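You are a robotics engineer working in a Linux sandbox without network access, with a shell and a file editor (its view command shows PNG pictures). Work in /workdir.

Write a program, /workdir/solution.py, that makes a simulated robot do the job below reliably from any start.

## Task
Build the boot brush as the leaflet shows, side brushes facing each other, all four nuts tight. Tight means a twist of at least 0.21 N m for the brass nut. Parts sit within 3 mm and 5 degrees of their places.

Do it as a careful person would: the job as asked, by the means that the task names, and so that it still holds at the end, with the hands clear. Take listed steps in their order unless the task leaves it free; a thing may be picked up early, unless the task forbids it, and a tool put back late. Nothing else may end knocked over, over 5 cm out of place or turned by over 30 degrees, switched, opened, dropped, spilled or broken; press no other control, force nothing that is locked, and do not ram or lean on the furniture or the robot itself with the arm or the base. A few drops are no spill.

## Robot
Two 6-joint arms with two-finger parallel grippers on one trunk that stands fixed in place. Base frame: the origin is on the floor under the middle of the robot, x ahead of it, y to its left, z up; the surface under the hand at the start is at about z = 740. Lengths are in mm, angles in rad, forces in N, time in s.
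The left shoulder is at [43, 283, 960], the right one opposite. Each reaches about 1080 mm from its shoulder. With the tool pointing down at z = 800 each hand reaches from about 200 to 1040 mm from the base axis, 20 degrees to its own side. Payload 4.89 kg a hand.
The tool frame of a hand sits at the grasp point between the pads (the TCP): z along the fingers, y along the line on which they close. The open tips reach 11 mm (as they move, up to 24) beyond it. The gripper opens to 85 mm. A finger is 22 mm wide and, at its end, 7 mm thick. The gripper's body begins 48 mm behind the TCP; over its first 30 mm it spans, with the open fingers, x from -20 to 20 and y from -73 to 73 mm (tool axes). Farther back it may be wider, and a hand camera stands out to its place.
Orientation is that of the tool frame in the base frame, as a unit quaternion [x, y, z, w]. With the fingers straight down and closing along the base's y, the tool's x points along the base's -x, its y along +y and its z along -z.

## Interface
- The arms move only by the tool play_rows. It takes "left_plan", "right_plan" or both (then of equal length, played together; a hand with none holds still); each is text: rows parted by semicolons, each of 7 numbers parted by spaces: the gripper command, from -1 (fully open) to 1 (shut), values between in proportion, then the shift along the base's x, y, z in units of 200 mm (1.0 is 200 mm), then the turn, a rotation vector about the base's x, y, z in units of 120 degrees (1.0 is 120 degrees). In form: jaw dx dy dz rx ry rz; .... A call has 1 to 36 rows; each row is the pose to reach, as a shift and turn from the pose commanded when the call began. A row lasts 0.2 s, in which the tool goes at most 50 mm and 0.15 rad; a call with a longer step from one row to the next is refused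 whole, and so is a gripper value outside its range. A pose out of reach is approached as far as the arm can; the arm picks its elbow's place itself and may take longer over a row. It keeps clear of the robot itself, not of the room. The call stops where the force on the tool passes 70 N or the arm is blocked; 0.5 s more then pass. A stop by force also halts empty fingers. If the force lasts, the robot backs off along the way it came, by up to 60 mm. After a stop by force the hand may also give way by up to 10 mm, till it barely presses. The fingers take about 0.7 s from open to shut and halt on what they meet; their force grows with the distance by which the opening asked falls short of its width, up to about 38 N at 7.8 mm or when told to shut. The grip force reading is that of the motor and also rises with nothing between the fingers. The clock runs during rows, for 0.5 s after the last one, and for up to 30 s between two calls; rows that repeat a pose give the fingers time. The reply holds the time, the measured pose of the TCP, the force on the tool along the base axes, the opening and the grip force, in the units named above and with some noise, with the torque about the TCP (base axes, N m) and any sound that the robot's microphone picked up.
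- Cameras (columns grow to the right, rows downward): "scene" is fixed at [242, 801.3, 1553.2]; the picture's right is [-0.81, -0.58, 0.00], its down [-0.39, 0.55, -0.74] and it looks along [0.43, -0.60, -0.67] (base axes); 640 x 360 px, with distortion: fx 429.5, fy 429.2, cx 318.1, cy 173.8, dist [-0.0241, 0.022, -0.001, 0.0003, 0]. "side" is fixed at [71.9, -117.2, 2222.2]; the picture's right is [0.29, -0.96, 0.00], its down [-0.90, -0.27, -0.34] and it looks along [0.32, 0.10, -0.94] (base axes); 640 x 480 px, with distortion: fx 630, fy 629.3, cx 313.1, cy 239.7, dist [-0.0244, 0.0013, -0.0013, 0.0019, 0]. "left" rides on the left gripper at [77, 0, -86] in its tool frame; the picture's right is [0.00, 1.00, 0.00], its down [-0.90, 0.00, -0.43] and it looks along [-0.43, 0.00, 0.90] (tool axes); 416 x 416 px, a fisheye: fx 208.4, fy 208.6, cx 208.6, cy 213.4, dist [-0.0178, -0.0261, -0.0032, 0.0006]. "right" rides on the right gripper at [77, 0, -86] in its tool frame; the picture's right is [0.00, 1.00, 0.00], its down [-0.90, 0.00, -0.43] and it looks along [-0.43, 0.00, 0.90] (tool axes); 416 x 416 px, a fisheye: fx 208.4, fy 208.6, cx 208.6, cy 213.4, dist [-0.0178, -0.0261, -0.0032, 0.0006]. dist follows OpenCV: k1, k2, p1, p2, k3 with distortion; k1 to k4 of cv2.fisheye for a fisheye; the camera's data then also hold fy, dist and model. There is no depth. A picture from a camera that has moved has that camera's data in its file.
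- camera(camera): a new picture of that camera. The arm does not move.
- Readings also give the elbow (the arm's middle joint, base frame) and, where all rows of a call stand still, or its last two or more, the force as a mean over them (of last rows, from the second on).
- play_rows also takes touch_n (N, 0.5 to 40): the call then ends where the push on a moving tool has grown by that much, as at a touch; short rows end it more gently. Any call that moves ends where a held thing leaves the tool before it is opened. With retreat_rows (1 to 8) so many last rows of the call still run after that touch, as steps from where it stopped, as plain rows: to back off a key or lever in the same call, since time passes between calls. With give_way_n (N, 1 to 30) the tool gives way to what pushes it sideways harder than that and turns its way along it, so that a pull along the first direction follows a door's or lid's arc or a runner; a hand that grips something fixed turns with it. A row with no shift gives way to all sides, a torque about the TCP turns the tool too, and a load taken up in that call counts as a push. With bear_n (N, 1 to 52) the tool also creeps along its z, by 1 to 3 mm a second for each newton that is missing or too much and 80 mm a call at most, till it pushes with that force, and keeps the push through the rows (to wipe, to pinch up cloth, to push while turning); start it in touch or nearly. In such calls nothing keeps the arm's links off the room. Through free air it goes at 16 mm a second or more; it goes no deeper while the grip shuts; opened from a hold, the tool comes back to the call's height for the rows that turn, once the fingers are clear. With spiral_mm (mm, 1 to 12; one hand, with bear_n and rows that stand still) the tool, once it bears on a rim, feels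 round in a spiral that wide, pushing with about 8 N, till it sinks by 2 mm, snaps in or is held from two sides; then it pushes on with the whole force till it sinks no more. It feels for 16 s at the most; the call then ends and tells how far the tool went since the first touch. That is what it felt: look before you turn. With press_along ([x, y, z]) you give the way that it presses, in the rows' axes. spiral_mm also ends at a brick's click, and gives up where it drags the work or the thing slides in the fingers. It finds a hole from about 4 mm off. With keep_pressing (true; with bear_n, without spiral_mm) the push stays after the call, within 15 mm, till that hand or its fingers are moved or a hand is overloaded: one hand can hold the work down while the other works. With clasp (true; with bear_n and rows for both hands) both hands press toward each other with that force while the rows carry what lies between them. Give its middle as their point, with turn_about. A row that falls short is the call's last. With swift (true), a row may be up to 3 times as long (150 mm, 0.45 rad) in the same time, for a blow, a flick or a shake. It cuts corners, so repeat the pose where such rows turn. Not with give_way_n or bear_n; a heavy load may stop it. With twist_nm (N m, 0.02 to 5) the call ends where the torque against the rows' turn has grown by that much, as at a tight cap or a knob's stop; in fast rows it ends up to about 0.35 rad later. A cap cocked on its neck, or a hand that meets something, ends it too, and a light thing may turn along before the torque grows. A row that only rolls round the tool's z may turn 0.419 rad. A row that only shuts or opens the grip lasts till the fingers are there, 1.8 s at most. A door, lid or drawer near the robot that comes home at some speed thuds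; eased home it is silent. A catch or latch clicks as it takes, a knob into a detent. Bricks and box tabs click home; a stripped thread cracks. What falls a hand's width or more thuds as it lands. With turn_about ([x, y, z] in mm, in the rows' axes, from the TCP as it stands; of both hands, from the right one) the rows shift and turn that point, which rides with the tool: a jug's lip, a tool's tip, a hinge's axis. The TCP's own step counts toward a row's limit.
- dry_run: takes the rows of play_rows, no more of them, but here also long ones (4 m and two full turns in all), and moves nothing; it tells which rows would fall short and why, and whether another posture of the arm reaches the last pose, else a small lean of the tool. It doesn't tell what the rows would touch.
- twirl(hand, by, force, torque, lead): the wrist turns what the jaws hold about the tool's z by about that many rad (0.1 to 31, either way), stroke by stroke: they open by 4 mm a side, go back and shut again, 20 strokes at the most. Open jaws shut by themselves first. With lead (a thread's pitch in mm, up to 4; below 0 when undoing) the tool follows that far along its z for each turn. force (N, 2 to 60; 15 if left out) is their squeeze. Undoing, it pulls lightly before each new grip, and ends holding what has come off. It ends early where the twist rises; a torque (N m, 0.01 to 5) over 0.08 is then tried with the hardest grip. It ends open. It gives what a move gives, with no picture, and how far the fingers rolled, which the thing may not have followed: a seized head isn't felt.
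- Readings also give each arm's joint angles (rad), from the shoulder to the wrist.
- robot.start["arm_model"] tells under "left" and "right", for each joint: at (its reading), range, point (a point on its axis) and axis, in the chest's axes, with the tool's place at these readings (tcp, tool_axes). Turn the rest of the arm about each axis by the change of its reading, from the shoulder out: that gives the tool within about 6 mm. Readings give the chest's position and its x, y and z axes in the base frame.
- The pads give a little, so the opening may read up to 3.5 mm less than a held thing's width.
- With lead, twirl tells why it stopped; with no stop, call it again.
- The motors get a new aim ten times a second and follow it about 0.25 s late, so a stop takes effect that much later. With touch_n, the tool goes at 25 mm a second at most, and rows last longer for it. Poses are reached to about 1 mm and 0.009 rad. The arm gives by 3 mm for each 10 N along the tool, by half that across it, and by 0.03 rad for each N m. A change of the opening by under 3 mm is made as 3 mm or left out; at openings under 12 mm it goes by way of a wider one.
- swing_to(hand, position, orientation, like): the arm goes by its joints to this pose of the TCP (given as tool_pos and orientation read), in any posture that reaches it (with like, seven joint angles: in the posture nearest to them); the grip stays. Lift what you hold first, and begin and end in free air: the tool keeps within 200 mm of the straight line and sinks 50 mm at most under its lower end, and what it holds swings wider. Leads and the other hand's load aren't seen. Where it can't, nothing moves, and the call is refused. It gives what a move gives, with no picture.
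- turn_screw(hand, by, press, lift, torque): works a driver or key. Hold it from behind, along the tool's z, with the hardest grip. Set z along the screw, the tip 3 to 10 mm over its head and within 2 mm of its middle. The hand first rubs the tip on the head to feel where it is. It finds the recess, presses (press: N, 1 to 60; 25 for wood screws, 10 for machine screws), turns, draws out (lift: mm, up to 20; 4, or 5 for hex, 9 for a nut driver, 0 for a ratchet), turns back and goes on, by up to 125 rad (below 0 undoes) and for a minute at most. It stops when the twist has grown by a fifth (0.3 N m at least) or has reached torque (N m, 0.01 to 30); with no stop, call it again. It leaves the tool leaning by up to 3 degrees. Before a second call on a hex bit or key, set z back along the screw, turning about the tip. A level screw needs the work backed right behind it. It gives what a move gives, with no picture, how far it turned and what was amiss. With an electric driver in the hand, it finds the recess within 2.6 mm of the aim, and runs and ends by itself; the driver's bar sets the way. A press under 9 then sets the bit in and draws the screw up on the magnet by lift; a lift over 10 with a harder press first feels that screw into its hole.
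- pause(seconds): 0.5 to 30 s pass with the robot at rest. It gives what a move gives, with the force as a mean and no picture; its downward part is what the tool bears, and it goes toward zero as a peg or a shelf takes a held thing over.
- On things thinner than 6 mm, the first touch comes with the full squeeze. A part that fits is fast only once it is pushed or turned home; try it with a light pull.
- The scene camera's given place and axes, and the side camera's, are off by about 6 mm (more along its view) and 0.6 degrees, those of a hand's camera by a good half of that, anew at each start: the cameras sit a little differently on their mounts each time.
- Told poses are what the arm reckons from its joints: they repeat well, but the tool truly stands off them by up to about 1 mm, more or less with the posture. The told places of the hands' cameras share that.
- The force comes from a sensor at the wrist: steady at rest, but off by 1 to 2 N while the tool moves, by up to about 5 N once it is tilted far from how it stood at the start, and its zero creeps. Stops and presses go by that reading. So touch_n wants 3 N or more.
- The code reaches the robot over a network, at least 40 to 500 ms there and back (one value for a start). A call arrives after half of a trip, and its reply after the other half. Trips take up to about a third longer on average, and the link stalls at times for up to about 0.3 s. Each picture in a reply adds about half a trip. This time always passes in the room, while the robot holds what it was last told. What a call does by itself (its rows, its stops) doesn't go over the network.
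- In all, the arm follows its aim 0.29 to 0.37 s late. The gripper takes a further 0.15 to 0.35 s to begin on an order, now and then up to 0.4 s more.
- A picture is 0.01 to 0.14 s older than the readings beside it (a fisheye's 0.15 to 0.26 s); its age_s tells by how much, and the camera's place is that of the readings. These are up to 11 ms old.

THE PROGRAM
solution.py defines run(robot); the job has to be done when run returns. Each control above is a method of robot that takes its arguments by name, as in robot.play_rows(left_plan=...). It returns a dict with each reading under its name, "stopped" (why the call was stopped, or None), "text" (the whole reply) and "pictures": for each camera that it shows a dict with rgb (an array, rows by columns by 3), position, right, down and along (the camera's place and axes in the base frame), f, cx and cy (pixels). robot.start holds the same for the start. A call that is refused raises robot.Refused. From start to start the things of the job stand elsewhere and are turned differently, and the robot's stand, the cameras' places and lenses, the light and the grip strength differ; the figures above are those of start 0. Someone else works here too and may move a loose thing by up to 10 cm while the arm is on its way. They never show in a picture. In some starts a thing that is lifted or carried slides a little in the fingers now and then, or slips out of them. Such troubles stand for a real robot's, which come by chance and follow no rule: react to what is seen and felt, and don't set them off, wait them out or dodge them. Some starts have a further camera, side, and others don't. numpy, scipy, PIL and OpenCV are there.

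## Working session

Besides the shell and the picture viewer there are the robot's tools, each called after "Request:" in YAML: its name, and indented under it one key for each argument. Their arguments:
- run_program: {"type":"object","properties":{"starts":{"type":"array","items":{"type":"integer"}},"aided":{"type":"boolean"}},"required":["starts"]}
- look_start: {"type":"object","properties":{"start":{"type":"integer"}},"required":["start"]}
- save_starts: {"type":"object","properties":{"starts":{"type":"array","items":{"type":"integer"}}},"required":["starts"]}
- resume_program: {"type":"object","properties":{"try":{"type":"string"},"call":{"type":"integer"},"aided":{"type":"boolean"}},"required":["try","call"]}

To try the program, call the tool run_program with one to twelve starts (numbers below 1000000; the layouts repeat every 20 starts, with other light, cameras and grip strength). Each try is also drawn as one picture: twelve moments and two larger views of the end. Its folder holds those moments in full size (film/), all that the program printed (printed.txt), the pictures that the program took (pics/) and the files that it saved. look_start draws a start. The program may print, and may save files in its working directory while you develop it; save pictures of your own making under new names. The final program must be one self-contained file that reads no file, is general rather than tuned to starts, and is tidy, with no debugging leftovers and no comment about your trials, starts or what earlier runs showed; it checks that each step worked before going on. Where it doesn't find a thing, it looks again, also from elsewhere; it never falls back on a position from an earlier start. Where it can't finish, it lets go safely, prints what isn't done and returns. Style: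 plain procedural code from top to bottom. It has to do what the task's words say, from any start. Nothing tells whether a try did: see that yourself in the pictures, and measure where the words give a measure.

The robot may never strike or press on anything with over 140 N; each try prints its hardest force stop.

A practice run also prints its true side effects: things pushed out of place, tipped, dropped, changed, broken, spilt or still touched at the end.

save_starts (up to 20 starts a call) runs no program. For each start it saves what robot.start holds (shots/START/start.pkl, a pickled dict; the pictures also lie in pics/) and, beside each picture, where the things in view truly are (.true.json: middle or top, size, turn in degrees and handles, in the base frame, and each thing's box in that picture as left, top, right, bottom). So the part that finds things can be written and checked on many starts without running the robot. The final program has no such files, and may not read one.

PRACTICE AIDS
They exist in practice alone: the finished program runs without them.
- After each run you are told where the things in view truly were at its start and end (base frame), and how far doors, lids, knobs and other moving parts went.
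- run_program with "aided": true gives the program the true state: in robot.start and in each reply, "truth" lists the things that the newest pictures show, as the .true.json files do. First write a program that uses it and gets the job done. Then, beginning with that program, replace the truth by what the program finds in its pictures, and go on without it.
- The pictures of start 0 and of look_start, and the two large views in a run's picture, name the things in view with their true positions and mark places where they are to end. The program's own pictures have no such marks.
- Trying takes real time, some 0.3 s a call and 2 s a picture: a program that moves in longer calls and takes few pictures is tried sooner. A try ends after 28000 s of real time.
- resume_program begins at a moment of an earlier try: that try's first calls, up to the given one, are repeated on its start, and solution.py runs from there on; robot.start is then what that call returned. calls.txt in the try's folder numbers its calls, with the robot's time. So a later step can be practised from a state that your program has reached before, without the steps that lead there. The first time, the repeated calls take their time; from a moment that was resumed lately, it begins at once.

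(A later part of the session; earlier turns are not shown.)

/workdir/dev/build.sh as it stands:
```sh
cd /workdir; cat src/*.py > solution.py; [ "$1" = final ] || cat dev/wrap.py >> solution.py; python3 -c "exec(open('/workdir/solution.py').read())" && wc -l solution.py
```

```bash
cd /workdir && sed -n 300,600p src/40_job.py
```

```text
def roomy_spots(job, arm):
    """Some spots on the table with room round them, in easy reach of both arms if may be: merit, x, y."""
    obstacles, spots, apart = scene_boxes(job), [], []
    for x, y in product(range(280, 900, 25), range(-600, 601, 25)):
        hand = frame(x, y, job.table + 120, azimuth(arm, (x, y)))
        if in_reach(arm, hand, 40) and over_table(job, (x, y), 85):
            room = distance(np.array([[x, y, job.table + 10], [x, y, job.table + 120]]), obstacles)
            spots.append((min(room, 130) + 60 * all(in_reach(other, hand, 50) for other in ARMS) - abs(y) / 50, x, y))
    for spot in sorted(spots, reverse=True):
        if all(np.hypot(spot[1] - x, spot[2] - y) > 60 for _, x, y in apart):
            apart.append(spot)
    return apart[:20]


def free_place(job, arm, lie):
    """A roomy pose on the table in this lie for what the hand holds, from which it can be taken on further."""
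    thing, places = held_by(job, arm), []
    kind, gap = thing.kind, min(85, thing.width + 12)
    for (merit, x, y), yaw in product(roomy_spots(job, arm), np.arange(12) * np.pi / 6):
        place = laid(kind, frame(yaw=yaw) @ LIES[lie], x, y, job.table)
        hand = place @ inv(thing.pose)
        room = room_at(job, arm, hand, gap, load_boxes(job, arm))
        if room > 10:
            places.append((min(room, 35) + merit / 4 - strain(arm, raised(hand, 100)) + whim(job), place))
    places = [place for _, place in sorted(places, key=lambda entry: -entry[0])]
    if not places:
        raise Trouble(f"no room to set the {kind} down")
    onward = [grip for grip in spare_grips(kind) if lie in grip.lies and best_lie(kind, grip) != lie][:40]
    grips = onward if turns_left(kind, lie) else HANDLING[kind].grips
    return next((place for place in places[:25] if any(ways_to_pick(job, new_thing(kind, place), grips))), places[0])


# ---------------------------------------------------------------- fitting a part

def search_pattern(guides):
    """Shifts of a part to try in turn, nearest first."""
    shifts = [frame()]
    for radius, count in ((0.65, 6), (1.3, 10)):
        shifts += [frame(radius * np.cos(a), radius * np.sin(a)) for a in np.arange(count) * 2 * np.pi / count]
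        if guides:
            shifts += [frame(yaw=sign * radius / guides) for sign in (-1, 1)]
    return shifts


def enter(job, arm, thing, seat):
    """Feel the held part onto its guides with light touches, lifting it between them."""
    how = HANDLING[thing.kind]
    guides = moved(thing.pose, [(-how.guides, 0, 0), (how.guides, 0, 0)])
    check_hold(job, arm)
    if lower(job, arm, seat @ frame(z=how.entry + 1.5) @ inv(thing.pose), 6) > 1.5:
        raise Trouble(f"the {thing.kind} hangs lower in the fingers than it did")
    for shift in search_pattern(how.guides):
        land(job, arm, seat @ shift @ frame(z=how.entry + 1.5) @ inv(thing.pose), guides, 0.3)
        start = job.aim[arm]
        for depth in (3.2, 5, 7.5):
            play(job, arm, [raised(start, -depth)] * 2)
            if give_of(job, arm) > 2.2:
                break
        else:
            return
        move(job, arm, start)
    raise Trouble(f"the {thing.kind} did not go on")


def line_up(job, arm, thing, seat):
    """Bring the held part over its seat and measure that from close by. Returns the seat's pose."""
    how, base = HANDLING[thing.kind], job.base
    high = base.pose @ seat @ frame(z=max(STUD_TOP + 25 - seat[2, 3], how.entry + 25)) @ inv(thing.pose)
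    views = look_at(job, arm, base, [high @ frame(y=side) for side in (-50, 50, 0)])
    near = base.pose @ seat @ frame(z=how.entry + 12) @ inv(thing.pose)
    travel(job, arm, at_height(near, high[2, 3]))
    if lower(job, arm, near, 8, 5) > 2:
        raise Trouble(f"the {thing.kind} met something on its way down")
    views += [take_view(job, arm, settle=True)]
    put_at(job, base, fit_standing(job, views, base, (2.5, 1.5, 1.5), (1, 1, 0.05, 0.005))[0])
    carriers = [other for other in job.things if other.kind == how.carrier and other.seat is not None]
    if not carriers:
        return base.pose @ seat
    carrier = min(carriers, key=lambda other: norm((other.pose - near)[:2, 3]))
    return fit_standing(job, views, carrier, (6, 4, 2.5, 1.5, 1.5), (2, 2, 0.05, 0.01))[0] @ inv(carrier.seat) @ seat


def press_home(job, arm, thing, goal):
    """Slide the part down its guides, let go and press on its top, which also tells its height."""
    how, grip = HANDLING[thing.kind], inv(thing.pose)
    end = at_height(job.aim[arm], (goal @ grip)[2, 3] + how.short)
    if lower(job, arm, raised(end, -3 * (not how.short)), 8) > 11:
        raise Trouble(f"the {thing.kind} did not go all the way down")
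    thing.holder = None
    set_gap(job, arm, thing.width + 5)
    top = goal[2, 3] + max(middle[2, 3] + half[2] for middle, half in SHAPES[thing.kind].boxes) + tip_reach(0)
    move(job, arm, at_height(job.aim[arm], top + how.short + 14), step=15)
    set_gap(job, arm, 0)
    proud = lower(job, arm, at_height(job.aim[arm], top - 4), 8) - 4
    move(job, arm, at_height(job.aim[arm], top + how.short + 25), step=15)
    if abs(proud) > 2.5:
        set_gap(job, arm, thing.width + 8)
        lower(job, arm, at_height(end, (goal @ grip)[2, 3] + max(proud, how.short)), 6)
        set_gap(job, arm, 0)
        thing.holder = arm
        raise Trouble(f"the {thing.kind} stands {proud:.0f} mm off its seat")


def screw_down(job, arm, thing, goal):
    """Turn the nut down its thread till it is tight, setting the hand to its height again and again."""
    grip = goal @ inv(thing.pose)
    lower(job, arm, at_height(job.aim[arm], grip[2, 3] + THREAD - 1), 5, 1)
    forget(job, thing)
    set_gap(job, arm, 44)
    rolled, misses, stops = 0.0, 0, 0
    while rolled < 80 and misses < 3 and stops < 3:
        left = max(0, THREAD - PITCH * rolled / (2 * np.pi))
        move(job, arm, frame(*goal[:2, 3], grip[2, 3] + left, coords(job.aim[arm])[3]), rest=1)
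        job.read = job.robot.twirl(hand=arm, by=10, lead=PITCH, torque=NUT_TORQUES[rolled > 50])
        job.aim[arm], stopped = hand_pose(job, arm), job.read["stopped"] or ""
        rolled += job.read["fingers rolled"]
        misses += "nothing" in stopped
        stops += bool(stopped)
        set_gap(job, arm, 44)
        if "torque asked" in stopped and PITCH * rolled / (2 * np.pi) > THREAD - 1.2:
            break
    else:
        if misses == 3:
            raise Trouble("the nut is not on its stud")
        job.flaws.append("a nut is on its stud, but may not be tight")
    job.things.append(thing)
    move(job, arm, raised(job.aim[arm], 40), step=15)


def fit(job, arm, thing, seat):
    goal = line_up(job, arm, thing, seat)
    enter(job, arm, thing, goal)
    (screw_down if thing.kind == "nut" else press_home)(job, arm, thing, goal)
    thing.pose, thing.holder, thing.seat = goal, None, seat


# ---------------------------------------------------------------- the order of work

def strain(arm, pose):
    """How awkward a pose is for the arm."""
    return 0.7 * abs(wrist_turn(arm, pose)) + max(0, stretch(arm, pose) - 650) / 25


def ways_to_pick(job, thing, grips):
    """The arms and grips that can take the thing, each with its merit."""
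    for arm, grip in product(ARMS, grips):
        pose = thing.pose @ grip.path[0]
        if tilt_of(pose) < 0.96 and moved(pose, hand_corners(grip.width, grip.gap))[:, 2].min() > job.table - 0.5:
            room = min(room_at(job, arm, thing.pose @ at, grip.gap, without=[thing]) for at in grip.path[::7])
            if room > 2:
                yield min(room, 12) + grip.merit - strain(arm, raised(pose, 100)) + whim(job), arm, grip


def ways_to_seat(job, kind, arm, grip, seats):
    """The seats, turned as the part allows, to which the arm can bring it in this grip, each with its merit."""
    how, ways = HANDLING[kind], []
    for number, seat in enumerate(seats):
        for spin in {"cheek": [0], "side brush": [0], "nut": range(0, 360, 90)}.get(kind, [0, 180]):
            turned = seat @ frame(yaw=np.radians(spin))
            end = job.base.pose @ turned @ grip.pose
            if in_reach(arm, raised(end, max(STUD_TOP - seat[2, 3], how.entry) + 25)):
                room = room_at(job, arm, raised(end, how.short), grip.width + 5)
                ways.append((min(room, 8) - strain(arm, raised(end, how.entry)), number, turned))
    return ways


def loose_parts(job):
    return [thing for thing in job.things if thing.kind in HANDLING and thing.seat is None]


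def choose(job, kind, seats):
    """The loose part, the arm, the grip and the seat that leave the hand most room, or None."""
    grips, ways = HANDLING[kind].grips, []
    ends = {(arm, id(grip)): ways_to_seat(job, kind, arm, grip, seats) for arm in ARMS for grip in grips}
    for thing in loose_parts(job):
        for merit, arm, grip in ways_to_pick(job, thing, grips) if thing.kind == kind else []:
            ways += [(merit + more, thing, arm, grip, number, seat) for more, number, seat in ends[arm, id(grip)]]
    return max(ways, key=lambda way: way[0])[1:] if ways else None


def best_lie(kind, grip):
    return min(grip.lies, key=lambda lie: turns_left(kind, lie))


def gap_between(thing, others):
    return distance(skin(boxes_of([thing]), 10), boxes_of(others))


def rearrange(job, wanted):
    """Carry one of the wanted parts to a better place, turning it toward upright; or else a near neighbour."""
    near = [thing for thing in loose_parts(job) if gap_between(thing, wanted) < 90]
    for thing in sorted(near, key=lambda thing: (all(thing is not w for w in wanted), gap_between(thing, wanted))):
        kind = thing.kind
        grips = spare_grips(kind) + (scoops() if (kind, lie_of(thing.pose)) == ("cheek", "face down") else [])
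        way = max(ways_to_pick(job, thing, grips), default=None,
                  key=lambda way: way[0] - (30 - 8 * job.setbacks) * turns_left(kind, best_lie(kind, way[2])))
        if way:
            _, arm, grip = way
            pick(job, arm, thing, grip)
            thing.lie = None
            set_down(job, arm, free_place(job, arm, best_lie(kind, grip)))
            inspect_doubtful(job)
            if thing.lie is None:
                raise Trouble(f"the {kind} is not where it was set down")
            return
    raise Trouble(f"no hand can get at the {wanted[0].kind}")


THREAD, PITCH = 7.5, 1.25
NUT_TORQUES = 0.3, 0.25  # the second is for pads that slip before they reach the first
IN_SLOT = frame(0, 5.5, 45)
STEPS = [
    ("sole brush", [frame(0, 0, BOARD_TOP)]),
    ("sole brush", [frame(0, y, BOARD_TOP) for y in (-52, 52)]),
    ("heel bar", [frame(0, -97, BOARD_TOP)]),
    ("cheek", [frame(100 * side, 0, BOARD_TOP, side * np.pi / 2) for side in (-1, 1)]),
    ("side brush", [frame(100 * side, 0, BOARD_TOP, side * np.pi / 2) @ IN_SLOT for side in (-1, 1)]),
    ("top rail", [frame(100 * side, 0, BOARD_TOP + 105, np.pi / 2) for side in (-1, 1)]),
    ("nut", [frame(x, y, BOARD_TOP + 113) for x, y in STUDS]),
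]


def fit_next(job, kind, seats):
    """Fit one part of this kind and strike its seat from the list. Returns whether that worked."""
    job.setbacks = 0
    for _ in range(16):
        try:
            if not job.known:
                take_stock(job)
                job.known = True
            wanted = [thing for thing in loose_parts(job) if thing.kind == kind]
            fallen = [thing for thing in loose_parts(job) if thing.lie != "upright"]
            if not wanted and not fallen:
                if job.setbacks > 1:
                    break
                raise Trouble(f"no {kind} is to be seen")
            way = None if fallen else choose(job, kind, seats)
            if way:
                thing, arm, grip, number, seat = way
                pick(job, arm, thing, grip)
                fit(job, arm, thing, seat)
                del seats[number]
                return True
            rearrange(job, fallen or wanted)
            job.setbacks = 0
        except (Trouble, job.robot.Refused) as trouble:
            print(f"Looking again: {trouble}.")
            job.known, job.setbacks = False, min(3, job.setbacks + 0.5)
    return False


def run(robot):
    base = new_thing("base", frame(z=-1000))
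    job = SimpleNamespace(robot=robot, read=robot.start, table=740.0, top=[], walls=[], base=base, things=[base],
                          known=False, calibrated={}, flaws=[], setbacks=0, dice=np.random.default_rng(0),
                          mount={arm: nominal_mount() for arm in ARMS}, jaw={arm: -1.0 for arm in ARMS})
    job.aim = {arm: hand_pose(job, arm) for arm in ARMS}
    steps = [(kind, list(seats)) for kind, seats in STEPS]
    for kind, seats in steps:
        while seats and fit_next(job, kind, seats):
            pass
        if seats:
            break
    try:
        free_hands(job)
        for arm in ARMS:
            park(job, arm)
    except (Trouble, robot.Refused) as trouble:
        job.flaws.append(str(trouble))
    job.flaws += [f"{len(seats)} x {kind} not fitted" for kind, seats in steps if seats]
    print("Not done: " + "; ".join(job.flaws) if job.flaws else "The boot brush is built and all four nuts are tight.")
```

```bash
cd /workdir && cat dev/h_rec.py; cat dev/wrap.py; sed -n 1,200p dev/fake2.py
```

```text
# ---- practice harness: let parts fall, then see whether the program's own recovery stands them up
def recover(job):
    job.setbacks = 0; unseen = 0
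    for _ in range(8):
        try:
            if not job.known:
                take_stock(job); job.known = True
            fallen = [t for t in loose_parts(job) if t.lie != "upright"]
            if not fallen:
                return not any(missing(job, k) for k in SHAPES)
            rearrange(job, fallen)
        except (Trouble, job.robot.Refused) as e:
            _log('Looking again:', e); job.known, job.setbacks = False, min(3, job.setbacks + .5)
            unseen += 'no hand' in str(e)
            if unseen > 1: break
    return False
def _run(robot):
    base = new_thing("base", frame(z=-1000))
    job = SimpleNamespace(robot=robot, read=robot.start, table=740.0, top=[], walls=[], base=base, things=[base], known=True, calibrated={}, flaws=[], setbacks=0, dice=np.random.default_rng(0),
                          mount={arm: nominal_mount() for arm in ARMS}, jaw={arm: -1.0 for arm in ARMS})
    job.aim = {arm: hand_pose(job, arm) for arm in ARMS}
    take_stock(job)
    rng = np.random.default_rng(int(abs(job.base.pose[0, 3] * 100)))
    for kind in list(rng.permutation(KINDS[:-1])) + KINDS[-1:]:
        try:
            ways = [(w, t) for t in job.things if t.kind == kind for w in ways_to_pick(job, t, HANDLING[kind].grips)]
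            if not ways: continue
            (_, arm, grip), thing = max(ways, key=lambda w: w[0][0] + 5 * rng.normal())
            pick(job, arm, thing, grip)
            pts = hand_skin(60, load_boxes(job, arm)); c = coords(job.aim[arm])
            for _ in range(30):
                P = frame(c[0], c[1], c[2] + rng.uniform(30, 70), c[3], rng.uniform(-.3, .3), rng.choice([-1, 1]) * rng.uniform(.6, .9))
                if kind == 'cheek' and (P @ thing.pose)[2, 1] < 0 and not FACE_DOWN: continue
                if in_reach(arm, P) and all(clearance(job, arm, q, pts, scene_boxes(job) + job.top) > 8 for q in between(arm, at_height(job.aim[arm], P[2, 3]), P)): break
            else: P = raised(job.aim[arm], 100)
            move(job, arm, at_height(job.aim[arm], P[2, 3]), P)
            forget(job, thing); job.known = False
            set_gap(job, arm, 85); robot.pause(seconds=1.5)
            _log('DROP', kind)
        except Trouble as e:
            _log('Looking again (harness):', e); job.known = False
        ok = recover(job)
        _log('RESULT', kind, ok, [(u['name'], u['tilt']) for u in _T[0] if u['tilt']])
        if not ok: break
    free_hands(job)
KINDS = ['nut', 'heel bar', 'sole brush', 'side brush', 'cheek']; FACE_DOWN = False


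# ---- dev logging
import pickle, traceback, copy
import warnings; warnings.simplefilter('ignore')
np.set_printoptions(suppress=True, precision=2, linewidth=220)
_V = []
_J = []
def _log(*a):
    j = _J[0] if _J else None
    print('[%4.0f]' % (j.read['time_s'] if j else 0), *a)
def _c(P):
    c = coords(P); c[3:] = np.degrees(c[3:]); return c
def _wrap(name, after=None, before=None):
    f = globals()[name]
    def g(*a, **k):
        if not _J and hasattr(a[0], 'robot'): _J.append(a[0])
        s = before(*a, **k) if before else None
        r = f(*a, **k)
        if after: after(r, s, *a, **k)
        return r
    globals()[name] = g
_T = []
_NM = {'boot brush base': 'base', 'wooden cheek': 'cheek', 'brass nut': 'nut', 'boot brush leaflet': 'leaflet'}
_CE = {'sole brush': (0, 0, 20), 'heel bar': (0, 0, 16.6), 'cheek': (0, 0, 52.5), 'side brush': (0, 16, 29.5), 'top rail': (0, 0, 4), 'nut': (0, 0, 7)}
def _true_held(job, arm):
    t = held_by(job, arm); H = hand_pose(job, arm); c = moved(H @ t.pose, _CE[t.kind])
    L = [u for u in _T[0] if _NM.get(u['name'], u['name']) == t.kind]
    if not L: return 'unseen'
    u = min(L, key=lambda u: norm(c - u['centre']))
    return '%s tilt %s' % (((np.array(u['centre']) - c) @ H[:3, :3]).round(1), u['tilt'])
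def _view(r, s, job, arm, **k):
    r.id = len(_V); r.time = job.read['time_s']; r.things = copy.deepcopy(job.things)
    r.truth = _T[0] if _T else None
    if r.truth and held_by(job, arm): _log('  true', _true_held(job, arm))
    v = copy.copy(r); v.rgb = np.clip(r.rgb, 0, 255).astype(np.uint8); v.fits = r.fits = []; _V.append(v)
_wrap('take_view', _view)
def _fs(r, s, job, views, thing, *a, **k):
    if _FIND: return
    for v in views: v.fits.append((thing.kind, r[0], False))
    _log('  fit', thing.kind, 'v', [v.id for v in views], 'd', _c(inv(thing.pose) @ r[0])[:4], 'm %.2f' % r[1])
_FIND = []
_wrap('fit_standing', _fs)
def _fh(r, s, job, view, thing, *a, **k):
    view.fits.append((thing.kind, r, True))
    _log('  held', thing.kind, 'v', view.id, 'd', _c(r @ inv(thing.pose))[0].round(2), 'gap', view.gap)
_wrap('fit_held', _fh)
def _ft(r, s, job, *a):
    _FIND.clear(); _log('found', [(t.kind, *(int(round(v)) for v in _c(t.pose)[[0, 1, 3]])) for t in job.things if not any(t is u for u in s)], 'missing', [k for k in SHAPES if missing(job, k)])
_wrap('find_standing', _ft, lambda job, *a: _FIND.append(1) or list(job.things))
_wrap('check_things', lambda r, s, job, *a: (_FIND.clear(), [_log('lost', t.kind, t.lie, _c(t.pose)[:2]) for t in s if not any(t is u for u in job.things)]), lambda job, *a: _FIND.append(1) or list(job.things))
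def _near_true(kind, c):
    L = [u for u in (_T[0] if _T else []) if _NM.get(u['name'], u['name']) == kind]
    if not L: return ''
    u = min(L, key=lambda u: norm(c - u['centre'])); return 'true %s tilt %s' % ((np.array(u['centre']) - c).round(), u['tilt'])
def _ff(r, s, job, views, thing):
    c = moved(r[1], middle_of(thing.kind))
    for v in views: v.__dict__.setdefault('fits', []).append((thing.kind, r[1], 'fallen'))
    _log('  fallen', thing.kind, 'v', [v.id for v in views], 'm %.2f' % r[0], c.round(), lie_of(r[1]), 'lean %.0f' % np.degrees(np.arccos(min(1, LIES[lie_of(r[1])][2, :3] @ r[1][2, :3]))), 'z %.0f' % (heights_of(thing.kind, r[1]).min() - job.table), _near_true(thing.kind, c))
_wrap('fit_fallen', _ff)
_wrap('settle_lie', lambda r, s, job, views, t, p: _log('LIE', t.kind, t.lie))
_wrap('find_base', lambda r, s, job, *a: (_FIND.clear(), _log('base', r, _c(job.base.pose)[:4])), lambda job, *a: _FIND.append(1))
_wrap('set_down', lambda r, s, job, arm, p: _log('SET DOWN', s.kind, lie_of(s.pose), s.pose[:2, 3].round()), lambda job, arm, p: held_by(job, arm))
_wrap('take_stock', None, lambda job: _log('STOCK'))
_wrap('fit_mount', lambda r, s, job, views, base: _log('mount', views[0].arm, len(views), _c(r[0])[:4], _c(inv(nominal_mount()) @ r[1]), '%.2f' % r[2]))
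_wrap('pick', None, lambda job, arm, t, grip: _log('PICK', arm, t.kind, t.lie, t.pose[:2, 3].round(), 'grip', grip.pose[:3, 3].round(), 'w', grip.width, 'tilt %.0f' % np.degrees(tilt_of(t.pose @ grip.pose)), 'merit %.1f' % grip.merit))
_wrap('fit', None, lambda job, arm, t, seat: _log('PLACE', arm, t.kind, _c(seat)[:4]))
import sys
def _lower(r, s, job, arm, *a, **k):
    who = sys._getframe(2).f_code.co_name
    if r > 1.2 or _N[0] - s[0] > s[1] + 2: _log('  lower', who, 'left %.1f' % r, 'calls', _N[0] - s[0] - s[1])
_wrap('lower', _lower, lambda job, arm, goal, force, step=2.0: (_N[0], 1))
_N = [0]
def _play(r, s, job, arm, poses, **k):
    _N[0] += 1
    pass
    if _ENTER and len(poses) == 2 and poses[0] is poses[1] and not _LAND:
        if len(_ENTER) > 1: _ENTER[-1] = _ENTER[-1].split('>')[0] + '>%.1f' % (hand_pose(job, arm)[2, 3] - _ENTER[0])
_ENTER = []; _LAND = []
_wrap('play', _play)
def _land(r, s, job, arm, goal, points, within):
    _LAND.clear()
    if _ENTER:
        e = _c(inv(_G[0]) @ hand_pose(job, arm)); _ENTER.append('(%.1f %.1f %.1f n%d)' % (e[0], e[1], e[3], _N[0] - s))
_wrap('land', _land, lambda *a: _LAND.append(1) or _N[0])
_G = []
_enter = enter
def enter(job, arm, thing, seat):
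    _G[:] = [seat @ frame(z=HANDLING[thing.kind].entry) @ inv(thing.pose)]; _ENTER[:] = [_G[0][2, 3]]
    try: return _enter(job, arm, thing, seat)
    finally:
        _log('  probes', len(_ENTER) - 1, *(_ENTER[1:] if len(_ENTER) < 6 else _ENTER[1:3] + ['..'] + _ENTER[-2:])); _ENTER.clear()
_run = run
class _R:
    def __init__(s, r): s.r = r; s.n = 0
    def __getattr__(s, n):
        f = getattr(s.r, n)
        if n in ('start', 'Refused'): return f
        def g(**k):
            r = f(**k); s.n += 1
            if 'truth' in r: _T[:] = [r['truth']]
            if r.get('stopped') and 'as was asked' not in r['stopped'] and n != 'twirl': _log('  STOP call', s.n, r['left_wrist_force'], r['right_wrist_force'], r['stopped'], r['left_tool_pos'], r['right_tool_pos'])
            extra = {q: r[q] for q in r if not q.startswith(('left', 'right', 'chest', 'time', 'truth', 'text', 'pictures', 'stopped', 'taken'))}
            if n == 'twirl':
                a = k['hand']; _log('  twirl', r[a + '_tool_pos'][2], r[a + '_wrist_force'], r[a + '_finger_gap'], '|', r['stopped'], '|', extra)
            elif extra: _log('  extra call', s.n, extra)
            return r
        return g
def run(robot):
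    try: _run(_R(robot))
    except Exception: print(traceback.format_exc()[-450:])
    finally:
        if _J: pickle.dump(dict(views=_V, mount=_J[0].mount, things=_J[0].things, top=_J[0].top), open('log.pkl', 'wb'))
        print('\n' * 3 + ' ' * 2500)
import sys,warnings; warnings.simplefilter('ignore')
ARG=sys.argv; exec(open('/workdir/dev/fake.py').read().split("if __name__=='__main__':")[0])
CASES=[('sole brush','face up'),('sole brush','upside down'),('heel bar','face down'),('cheek','face up'),('side brush','face up'),('side brush','face down'),('side brush','on one end'),('nut','upside down'),('nut','on one end')]
if len(ARG)>3: CASES=[tuple(c.split(':')) for c in ARG[3].replace('_',' ').split(',')]
def _run(robot):
    base=new_thing("base",frame(z=-1000))
    job=SimpleNamespace(robot=robot,read=robot.start,table=740.0,top=[],walls=[],base=base,things=[base],known=False,calibrated={},flaws=[],setbacks=0,dice=np.random.default_rng(0),mount={arm:nominal_mount() for arm in ARMS},jaw={arm:-1.0 for arm in ARMS})
    job.aim={arm:hand_pose(job,arm) for arm in ARMS}; take_stock(job); rng=np.random.default_rng(S.s+int(ARG[1])*100); out=[]
    P0=[t.pose for t in job.things]
    for kind,lie in CASES:
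        for t,P in zip(job.things,P0): t.pose=P; t.lie='upright'
        ts=[t for t in job.things if t.kind==kind]; t=ts[rng.integers(len(ts))]; old=t.pose
        for _ in range(200):
            t.pose=laid(kind,frame(yaw=rng.uniform(0,6.3))@LIES[lie],*(old[:2,3]+rng.normal(0,40,2)),740)
            if distance(skin(boxes_at(t.pose,SHAPES[kind].boxes),6),scene_boxes(job,[t]))>0: break
        t.lie=lie; S.seq=''; S.log=[]; t0=time.time(); c=t.pose[:2,3].round()
        try:
            for n in range(5):
                if t.lie=='upright': break
                rearrange(job,[t])
            else: S.log.append('LOOP')
        except Trouble as e:
            S.log.append(str(e)+str(c))
            try: free_hands(job)
            except Trouble: 
                for u in job.things: u.holder=None
        extra=len(S.log)-turns_left(kind,lie)
        if extra or t.lie!='upright': out.append('%s/%s: %s'%(kind,lie,S.log))
        S.tm.append(time.time()-t0)
    _print(S.s,out,'max %.0fs'%max(S.tm),[n for n in S.notes if not n.startswith('SET') and 'room' not in n][:3],min(n for n,k in S.nv if k=='insp'),flush=True)
_sd2=set_down
def set_down(job,arm,p):
    t=held_by(job,arm); _sd2(job,arm,p); S.log.append(t.kind[:4]+'>'+lie_of(p).replace('on one ','').replace('on the other ',''))
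_tr=travel
def travel(job,arm,goal,rest=0):
    try: _tr(job,arm,goal,rest)
    except Trouble:
        def c(P): q=coords(P); return '%s %s st%.0f wt%.1f'%(q[:3].round(),np.degrees(q[3:]).round(),stretch(arm,P),wrist_turn(arm,P))
        S.log.append(c(job.aim[arm])+' -> '+c(goal)); raise
for s in eval(ARG[2]):
    S.s=s; S.T=[true_pose(t) for t in things(s)]; S.rows=0; S.notes=[]; S.nv=[]; S.seq=''; S.tm=[]
    if s in LEAF: S.T.append(('leaflet',frame(*LEAF[s][:2],740,LEAF[s][2])))
    S.base=[P for k,P in S.T if k=='base'][0]
    r=R(); r.start=pickle.load(open('/workdir/shots/%d/start.pkl'%s,'rb')); _run(r)
```

```bash
cd /workdir && export OMP_NUM_THREADS=1; sh dev/build.sh; (time timeout 550 python3 dev/fake.py - 0 5 13) 2>&1 | tail -30
```

```text
1771 solution.py
0 None lllllrlrrllrlr rows 2572 7s [] []
5 None lllllrrllllrrr rows 2485 7s [] []
13 None rlllrlrrrlrrrr rows 2540 7s ['side brush room 6', 'nut room 5'] []

real	0m21.877s
user	0m21.845s
sys	0m0.028s
```

```bash
cd /workdir && export OMP_NUM_THREADS=1; (time timeout 550 python3 dev/fake2.py 1 "range(0,8)" cheek:face_down) 2>&1 | tail -30
sed -e "s/if kind == 'cheek' and (P @ thing.pose)\[2, 1\] < 0 and not FACE_DOWN: continue/if (P @ thing.pose)[2, 1] > 0: continue/" -e "s/^KINDS = .*/KINDS = ['cheek', 'cheek']/" dev/h_rec.py > dev/h_scoop.py; grep -n "continue\|KINDS" dev/h_scoop.py; sh dev/build.sh; cat dev/h_scoop.py >> solution.py
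```

```text
0 ["cheek/face down: ['sole>upright', 'chee>upright']"] max 17s [] 5
1 ["cheek/face down: ['chee>upright']"] max 2s [] 5
2 ["cheek/face down: ['top >upright', 'side>upright', 'nut>upright', 'nut>upright', 'nut>upright', 'LOOP']"] max 52s [] 5
3 ["cheek/face down: ['chee>upright']"] max 3s [] 5
4 [] max 9s [] 5
5 ["cheek/face down: ['chee>upright']"] max 2s [] 5
6 ["cheek/face down: ['chee>upright']"] max 2s [] 5
7 ["cheek/face down: ['top >upright', 'chee>upright']"] max 5s [] 5

real	1m36.858s
user	1m36.790s
sys	0m0.044s
26:    for kind in list(rng.permutation(KINDS[:-1])) + KINDS[-1:]:
29:            if not ways: continue
35:                if (P @ thing.pose)[2, 1] > 0: continue
48:KINDS = ['cheek', 'cheek']
1771 solution.py
```

Request:
run_program:
  starts: [26,27,28,29,30,31]
  aided: true

```text
start 26: the program ran to its end; ended at 482 s after 236 calls; force stops 0; side effects: none; picture: runs/025_start26/film.png
truly, at the start (base frame, mm): boot brush base middle [470.0, 105.0, 817.0], turned -89.0 degrees; sole brush middle [296.0, 178.0, 760.0], turned -148.0 degrees; sole brush middle [462.0, 364.0, 760.0], turned 120.0 degrees; sole brush middle [355.0, 317.0, 760.0], turned -121.0 degrees; heel bar middle [717.0, 404.0, 757.0], turned -57.0 degrees; wooden cheek middle [624.0, -276.0, 792.0], turned 27.0 degrees; side brush middle [587.0, -86.0, 769.0], turned -53.0 degrees; top rail middle [478.0, -393.0, 744.0], turned -79.0 degrees; wooden cheek middle [536.0, 517.0, 792.0], turned -28.0 degrees; side brush middle [397.0, -187.0, 769.0], turned -144.0 degrees; top rail middle [654.0, 241.0, 744.0], turned 17.0 degrees; brass nut middle [498.0, -290.0, 747.0], turned 143.0 degrees; brass nut middle [505.0, -182.0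, 747.0], turned -53.0 degrees; brass nut middle [397.0, -103.0, 747.0], turned 94.0 degrees; brass nut middle [655.0, -2.0, 747.0], turned 116.0 degrees; boot brush leaflet middle [814.0, 94.0, 873.0], turned -92.0 degrees
truly, at the end (base frame, mm): boot brush base middle [470.0, 105.0, 817.0], turned -89.0 degrees; sole brush middle [296.0, 178.0, 760.0], turned -148.0 degrees; sole brush middle [462.0, 364.0, 760.0], turned 120.0 degrees; sole brush middle [355.0, 317.0, 760.0], turned -121.0 degrees; heel bar middle [717.0, 404.0, 757.0], turned -57.0 degrees; wooden cheek middle [630.0, -224.0, 792.0], turned 90.0 degrees; side brush middle [587.0, -86.0, 769.0], turned -53.0 degrees; top rail middle [478.0, -393.0, 744.0], turned -79.0 degrees; wooden cheek middle [754.0, 576.0, 792.0], turned 0.0 degrees; side brush middle [397.0, -187.0, 769.0], turned -144.0 degrees; top rail middle [654.0, 241.0, 744.0], turned 17.0 degrees; brass nut middle [498.0, -290.0, 747.0], turned 143.0 degrees; brass nut middle [505.0, -182.0, 747.0], turned -53.0 degrees; brass nut middle [397.0, -103.0, 747.0], turned 94.0 degrees; brass nut middle [655.0, -2.0, 747.0], turned 116.0 degrees

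start 27: the program ran to its end; ended at 400 s after 217 calls; force stops 0; side effects: boot cheek on the floor; picture: runs/025_start27/film.png
truly, at the start (base frame, mm): boot brush base middle [525.0, -70.0, 817.0], turned -90.0 degrees; sole brush middle [683.0, 305.0, 760.0], turned 76.0 degrees; sole brush middle [494.0, 127.0, 760.0], turned -131.0 degrees; sole brush middle [604.0, 146.0, 760.0], turned -67.0 degrees; heel bar middle [732.0, 186.0, 757.0], turned 11.0 degrees; wooden cheek middle [610.0, -371.0, 792.0], turned 84.0 degrees; side brush middle [676.0, -287.0, 769.0], turned -67.0 degrees; top rail middle [662.0, -519.0, 744.0], turned -164.0 degrees; wooden cheek middle [359.0, 117.0, 792.0], turned -163.0 degrees; side brush middle [499.0, -560.0, 769.0], turned 119.0 degrees; top rail middle [559.0, 415.0, 744.0], turned -53.0 degrees; brass nut middle [444.0, -234.0, 747.0], turned -67.0 degrees; brass nut middle [360.0, -348.0, 747.0], turned 173.0 degrees; brass nut middle [662.0, -86.0, 747.0], turned 114.0 degrees; brass nut middle [482.0, -398.0, 747.0], turned 92.0 degrees; boot brush leaflet middle [872.0, -112.0, 873.0], turned -92.0 degrees
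truly, at the end (base frame, mm): boot brush base middle [525.0, -70.0, 817.0], turned -90.0 degrees; sole brush middle [683.0, 305.0, 760.0], turned 76.0 degrees; sole brush middle [494.0, 127.0, 760.0], turned -131.0 degrees; sole brush middle [604.0, 146.0, 760.0], turned -67.0 degrees; heel bar middle [732.0, 186.0, 757.0], turned 11.0 degrees; wooden cheek middle [610.0, -371.0, 792.0], turned 84.0 degrees; side brush middle [676.0, -287.0, 769.0], turned -67.0 degrees; top rail middle [662.0, -519.0, 744.0], turned -164.0 degrees; wooden cheek middle [401.0, 450.0, 16.0], turned -94.0 degrees; side brush middle [499.0, -560.0, 769.0], turned 119.0 degrees; top rail middle [559.0, 415.0, 744.0], turned -53.0 degrees; brass nut middle [444.0, -234.0, 747.0], turned -67.0 degrees; brass nut middle [360.0, -348.0, 747.0], turned 173.0 degrees; brass nut middle [662.0, -86.0, 747.0], turned 114.0 degrees; brass nut middle [482.0, -398.0, 747.0], turned 92.0 degrees

start 28: the program ran to its end; ended at 526 s after 237 calls; force stops 0; side effects: none; picture: runs/025_start28/film.png
truly, at the start (base frame, mm): boot brush base middle [682.0, 106.0, 817.0], turned 91.0 degrees; sole brush middle [499.0, 146.0, 760.0], turned -11.0 degrees; sole brush middle [639.0, 422.0, 760.0], turned -169.0 degrees; sole brush middle [747.0, 315.0, 760.0], turned -98.0 degrees; heel bar middle [792.0, 448.0, 757.0], turned -27.0 degrees; wooden cheek middle [765.0, -124.0, 792.0], turned 27.0 degrees; side brush middle [655.0, -97.0, 769.0], turned -165.0 degrees; top rail middle [794.0, -310.0, 744.0], turned -149.0 degrees; wooden cheek middle [709.0, 581.0, 792.0], turned -158.0 degrees; side brush middle [560.0, -187.0, 769.0], turned 2.0 degrees; top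 rail middle [489.0, 490.0, 744.0], turned 67.0 degrees; brass nut middle [668.0, -193.0, 747.0], turned 25.0 degrees; brass nut middle [475.0, -54.0, 747.0], turned 63.0 degrees; brass nut middle [476.0, -339.0, 747.0], turned 52.0 degrees; brass nut middle [538.0, -10.0, 747.0], turned 165.0 degrees; boot brush leaflet middle [952.0, 48.0, 873.0], turned -96.0 degrees
truly, at the end (base frame, mm): boot brush base middle [682.0, 106.0, 817.0], turned 91.0 degrees; sole brush middle [499.0, 146.0, 760.0], turned -11.0 degrees; sole brush middle [639.0, 422.0, 760.0], turned -169.0 degrees; sole brush middle [747.0, 315.0, 760.0], turned -98.0 degrees; heel bar middle [792.0, 448.0, 757.0], turned -27.0 degrees; wooden cheek middle [765.0, -124.0, 792.0], turned 27.0 degrees; side brush middle [655.0, -97.0, 769.0], turned -165.0 degrees; top rail middle [794.0, -310.0, 744.0], turned -149.0 degrees; wooden cheek middle [505.0, 299.0, 792.0], turned -1.0 degrees; side brush middle [560.0, -187.0, 769.0], turned 2.0 degrees; top rail middle [490.0, 492.0, 744.0], turned 67.0 degrees; brass nut middle [668.0, -193.0, 747.0], turned 25.0 degrees; brass nut middle [475.0, -54.0, 747.0], turned 63.0 degrees; brass nut middle [476.0, -339.0, 747.0], turned 52.0 degrees; brass nut middle [538.0, -10.0, 747.0], turned 165.0 degrees

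start 29: the program ran to its end; ended at 702 s after 349 calls; force stops 0; side effects: none; picture: runs/025_start29/film.png
truly, at the start (base frame, mm): boot brush base middle [575.0, 30.0, 817.0], turned -90.0 degrees; sole brush middle [501.0, 403.0, 760.0], turned 179.0 degrees; sole brush middle [719.0, 522.0, 760.0], turned 14.0 degrees; sole brush middle [594.0, 263.0, 760.0], turned -74.0 degrees; heel bar middle [732.0, 251.0, 757.0], turned -121.0 degrees; wooden cheek middle [655.0, -250.0, 792.0], turned 83.0 degrees; side brush middle [651.0, -178.0, 769.0], turned 85.0 degrees; top rail middle [464.0, -213.0, 744.0], turned -145.0 degrees; wooden cheek middle [663.0, 393.0, 792.0], turned 104.0 degrees; side brush middle [515.0, -411.0, 769.0], turned 158.0 degrees; top rail middle [452.0, 237.0, 744.0], turned 140.0 degrees; brass nut middle [722.0, 2.0, 747.0], turned 143.0 degrees; brass nut middle [739.0, -111.0, 747.0], turned 33.0 degrees; brass nut middle [592.0, -313.0, 747.0], turned -112.0 degrees; brass nut middle [390.0, -7.0, 747.0], turned 41.0 degrees
truly, at the end (base frame, mm): boot brush base middle [575.0, 30.0, 817.0], turned -90.0 degrees; sole brush middle [501.0, 403.0, 760.0], turned 179.0 degrees; sole brush middle [723.0, 528.0, 760.0], turned 15.0 degrees; sole brush middle [594.0, 263.0, 760.0], turned -74.0 degrees; heel bar middle [732.0, 251.0, 757.0], turned -121.0 degrees; wooden cheek middle [655.0, -250.0, 792.0], turned 83.0 degrees; side brush middle [651.0, -178.0, 769.0], turned 85.0 degrees; top rail middle [464.0, -213.0, 744.0], turned -145.0 degrees; wooden cheek middle [880.0, 375.0, 792.0], turned -60.0 degrees; side brush middle [515.0, -411.0, 769.0], turned 158.0 degrees; top rail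 middle [452.0, 237.0, 744.0], turned 140.0 degrees; brass nut middle [722.0, 2.0, 747.0], turned 143.0 degrees; brass nut middle [739.0, -111.0, 747.0], turned 33.0 degrees; brass nut middle [592.0, -313.0, 747.0], turned -112.0 degrees; brass nut middle [390.0, -7.0, 747.0], turned 41.0 degrees; boot brush leaflet middle [899.0, -59.0, 873.0], turned -97.0 degrees

start 30: the program ran to its end; ended at 385 s after 176 calls; force stops 0; side effects: none; picture: runs/025_start30/film.png
truly, at the start (base frame, mm): boot brush base middle [524.0, -25.0, 817.0], turned -90.0 degrees; sole brush middle [340.0, 159.0, 760.0], turned 77.0 degrees; sole brush middle [353.0, 25.0, 760.0], turned -129.0 degrees; sole brush middle [660.0, 182.0, 760.0], turned -103.0 degrees; heel bar middle [696.0, 308.0, 757.0], turned -134.0 degrees; wooden cheek middle [688.0, -143.0, 792.0], turned 3.0 degrees; side brush middle [589.0, -270.0, 769.0], turned 34.0 degrees; top rail middle [538.0, -440.0, 744.0], turned 129.0 degrees; wooden cheek middle [493.0, 260.0, 792.0], turned -124.0 degrees; side brush middle [662.0, -402.0, 769.0], turned -74.0 degrees; top rail middle [400.0, 440.0, 744.0], turned 14.0 degrees; brass nut middle [333.0, -179.0, 747.0], turned 36.0 degrees; brass nut middle [430.0, -392.0, 747.0], turned 167.0 degrees; brass nut middle [463.0, -286.0, 747.0], turned 6.0 degrees; brass nut middle [744.0, -278.0, 747.0], turned 80.0 degrees; boot brush leaflet middle [843.0, 4.0, 873.0], turned -91.0 degrees
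truly, at the end (base frame, mm): boot brush base middle [524.0, -25.0, 817.0], turned -90.0 degrees; sole brush middle [340.0, 159.0, 760.0], turned 77.0 degrees; sole brush middle [353.0, 25.0, 760.0], turned -129.0 degrees; sole brush middle [660.0, 182.0, 760.0], turned -103.0 degrees; heel bar middle [696.0, 308.0, 757.0], turned -134.0 degrees; wooden cheek middle [688.0, -143.0, 792.0], turned 3.0 degrees; side brush middle [589.0, -270.0, 769.0], turned 34.0 degrees; top rail middle [538.0, -440.0, 744.0], turned 129.0 degrees; wooden cheek middle [479.0, 194.0, 792.0], turned -115.0 degrees; side brush middle [662.0, -402.0, 769.0], turned -74.0 degrees; top rail middle [400.0, 440.0, 744.0], turned 14.0 degrees; brass nut middle [333.0, -179.0, 747.0], turned 36.0 degrees; brass nut middle [430.0, -392.0, 747.0], turned 167.0 degrees; brass nut middle [463.0, -286.0, 747.0], turned 6.0 degrees; brass nut middle [744.0, -278.0, 747.0], turned 80.0 degrees; boot brush leaflet middle [843.0, 4.0, 873.0], turned -91.0 degrees

start 31: the program ran to its end; ended at 689 s after 342 calls; force stops 0; side effects: none; picture: runs/025_start31/film.png
truly, at the start (base frame, mm): boot brush base middle [567.0, 63.0, 817.0], turned -4.0 degrees; sole brush middle [474.0, 413.0, 760.0], turned -70.0 degrees; sole brush middle [441.0, 233.0, 760.0], turned -161.0 degrees; sole brush middle [635.0, 241.0, 760.0], turned 17.0 degrees; heel bar middle [590.0, 459.0, 757.0], turned -22.0 degrees; wooden cheek middle [550.0, -209.0, 792.0], turned 48.0 degrees; side brush middle [442.0, -327.0, 769.0], turned 108.0 degrees; top rail middle [709.0, -361.0, 744.0], turned -118.0 degrees; wooden cheek middle [743.0, 410.0, 792.0], turned -38.0 degrees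; side brush middle [670.0, -147.0, 769.0], turned -125.0 degrees; top rail middle [494.0, 553.0, 744.0], turned -100.0 degrees; brass nut middle [347.0, 102.0, 747.0], turned -150.0 degrees; brass nut middle [408.0, -146.0, 747.0], turned -53.0 degrees; brass nut middle [364.0, 38.0, 747.0], turned 40.0 degrees; brass nut middle [517.0, -80.0, 747.0], turned -164.0 degrees; boot brush leaflet middle [837.0, 14.0, 873.0], turned -91.0 degrees
truly, at the end (base frame, mm): boot brush base middle [567.0, 63.0, 817.0], turned -4.0 degrees; sole brush middle [474.0, 413.0, 760.0], turned -70.0 degrees; sole brush middle [441.0, 233.0, 760.0], turned -161.0 degrees; sole brush middle [635.0, 241.0, 760.0], turned 17.0 degrees; heel bar middle [590.0, 459.0, 757.0], turned -22.0 degrees; wooden cheek middle [534.0, -198.0, 792.0], turned 30.0 degrees; side brush middle [442.0, -327.0, 769.0], turned 108.0 degrees; top rail middle [709.0, -361.0, 744.0], turned -118.0 degrees; wooden cheek middle [855.0, 375.0, 792.0], turned -60.0 degrees; side brush middle [676.0, -152.0, 769.0], turned -119.0 degrees; top rail middle [494.0, 553.0, 744.0], turned -100.0 degrees; brass nut middle [347.0, 102.0, 747.0], turned -150.0 degrees; brass nut middle [408.0, -146.0, 747.0], turned -53.0 degrees; brass nut middle [364.0, 38.0, 747.0], turned 40.0 degrees; brass nut middle [514.0, -77.0, 747.0], turned 168.0 degrees; boot brush leaflet middle [837.0, 14.0, 873.0], turned -91.0 degrees
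```

```bash
cd /workdir && for s in 26 27 28 29 30 31; do echo == $s; grep -h "Looking\|STOP\|LIE\|SET DOWN\|DROP\|RESULT\|PICK\|Traceback\|Error" runs/025_start$s/printed.txt | cut -c1-190; done
```

```text
== 26
[ 114] PICK left cheek upright [536. 517.] grip [ 0. -8. 99.] w 15 tilt 0 merit 0.0
[ 143] DROP cheek
[ 219] LIE cheek face up
[ 219] PICK left cheek face up [567. 502.] grip [-50.  27.  78.] w 40.0 tilt 37 merit -5.6
[ 273] SET DOWN cheek upright [755. 575.]
[ 296] LIE cheek upright
[ 296] RESULT cheek True []
[ 296] PICK right cheek upright [ 624. -276.] grip [ 0. -8. 99.] w 15 tilt 0 merit 0.0
[ 333] DROP cheek
[ 412] LIE cheek face down
[ 412] PICK right cheek face down [ 652. -237.] grip [  0.  -8. 112.] w 15 tilt 90 merit -20.9
[ 453] SET DOWN cheek upright [ 630. -225.]
[ 476] LIE cheek upright
[ 476] RESULT cheek True []
== 27
[ 118] PICK right cheek upright [359. 116.] grip [ 0. -8. 99.] w 15 tilt 0 merit 0.0
[ 153] DROP cheek
[ 236] LIE cheek upright
[ 236] RESULT cheek True []
[ 236] PICK left cheek upright [335.  98.] grip [ 0. -8. 99.] w 15 tilt 0 merit 0.0
[ 262] DROP cheek
[ 393] RESULT cheek False [('wooden cheek', 90)]
== 28
[ 126] PICK left cheek upright [709. 581.] grip [ 0. -8. 99.] w 15 tilt 0 merit 0.0
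[ 156] DROP cheek
[ 243] LIE cheek face up
[ 243] PICK left cheek face up [636. 594.] grip [50. 25. 84.] w 40.0 tilt 45 merit -5.3
[ 301] SET DOWN cheek upright [505. 300.]
[ 324] LIE cheek upright
[ 324] RESULT cheek True []
[ 324] PICK left cheek upright [505. 301.] grip [ 0. -8. 99.] w 15 tilt 0 merit 0.0
[ 362] DROP cheek
[ 449] LIE cheek propped
[ 449] PICK left cheek propped [500. 367.] grip [-50.  25.  84.] w 40.0 tilt 44 merit -5.3
[ 494] SET DOWN cheek upright [505. 300.]
[ 520] LIE cheek upright
[ 520] RESULT cheek True []
== 29
[ 113] PICK left cheek upright [662. 394.] grip [ 0. -8. 99.] w 15 tilt 0 merit 0.0
[ 138] DROP cheek
[ 214] LIE cheek propped
[ 214] PICK left cheek propped [735. 550.] grip [50. 26. 57.] w 40.0 tilt 1 merit -1.7
[ 261] SET DOWN cheek face up [854. 330.]
[ 285] LIE cheek face up
[ 285] PICK left cheek face up [854. 329.] grip [50. 27. 78.] w 40.0 tilt 37 merit -5.6
[ 323] SET DOWN cheek upright [880. 375.]
[ 346] LIE cheek upright
[ 346] RESULT cheek True []
[ 346] PICK left cheek upright [880. 375.] grip [ 0. -8. 99.] w 15 tilt 0 merit 0.0
[ 377] DROP cheek
[ 443] LIE cheek face down
[ 443] Looking again: no hand can get at the cheek
[ 503] LIE cheek face up
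[ 503] PICK left cheek face up [1054.  324.] grip [50. 25. 84.] w 40.0 tilt 45 merit -5.3
[ 515] Looking again: the fingers met something on their way down to the cheek
[ 575] LIE cheek face up
[ 575] PICK left cheek face up [949. 327.] grip [-50.  26.  57.] w 40.0 tilt 22 merit -1.7
[ 610] SET DOWN cheek face up [402. 575.]
[ 632] LIE cheek face up
[ 632] PICK left cheek face up [402. 576.] grip [-50.  24.  94.] w 40.0 tilt 45 merit -5.4
[ 677] SET DOWN cheek upright [880. 375.]
[ 698] LIE cheek upright
[ 698] RESULT cheek True []
== 30
[ 126] PICK right cheek upright [ 687. -142.] grip [ 0. -8. 99.] w 15 tilt 0 merit 0.0
[ 160] Looking again (harness): the fingers met something on their way down to the cheek
[ 246] LIE cheek upright
[ 246] RESULT cheek True []
[ 246] PICK left cheek upright [493. 261.] grip [ 0. -8. 99.] w 15 tilt 0 merit 0.0
[ 287] DROP cheek
[ 378] LIE cheek upright
[ 378] RESULT cheek True []
== 31
[ 109] PICK left cheek upright [742. 410.] grip [ 0. -8. 99.] w 15 tilt 0 merit 0.0
[ 132] DROP cheek
[ 195] LIE cheek face up
[ 195] PICK left cheek face up [831. 393.] grip [-50.  24.  61.] w 40.0 tilt 0 merit 0.7
[ 241] SET DOWN cheek face up [735. 476.]
[ 261] LIE cheek face up
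[ 261] PICK left cheek face up [735. 477.] grip [-50.  28.  70.] w 40.0 tilt 37 merit -6.5
[ 303] SET DOWN cheek upright [855. 375.]
[ 318] LIE cheek upright
[ 318] RESULT cheek True []
[ 318] PICK right cheek upright [ 549. -209.] grip [ 0. -8. 99.] w 15 tilt 0 merit 0.0
[ 350] DROP cheek
[ 436] LIE cheek propped
[ 462] LIE side brush upright
[ 537] LIE cheek propped
[ 617] LIE cheek propped
[ 617] PICK right cheek propped [ 535. -144.] grip [50. 28. 70.] w 40.0 tilt 32 merit -6.5
[ 660] SET DOWN cheek upright [ 530. -200.]
[ 684] LIE cheek upright
[ 684] RESULT cheek False []
```

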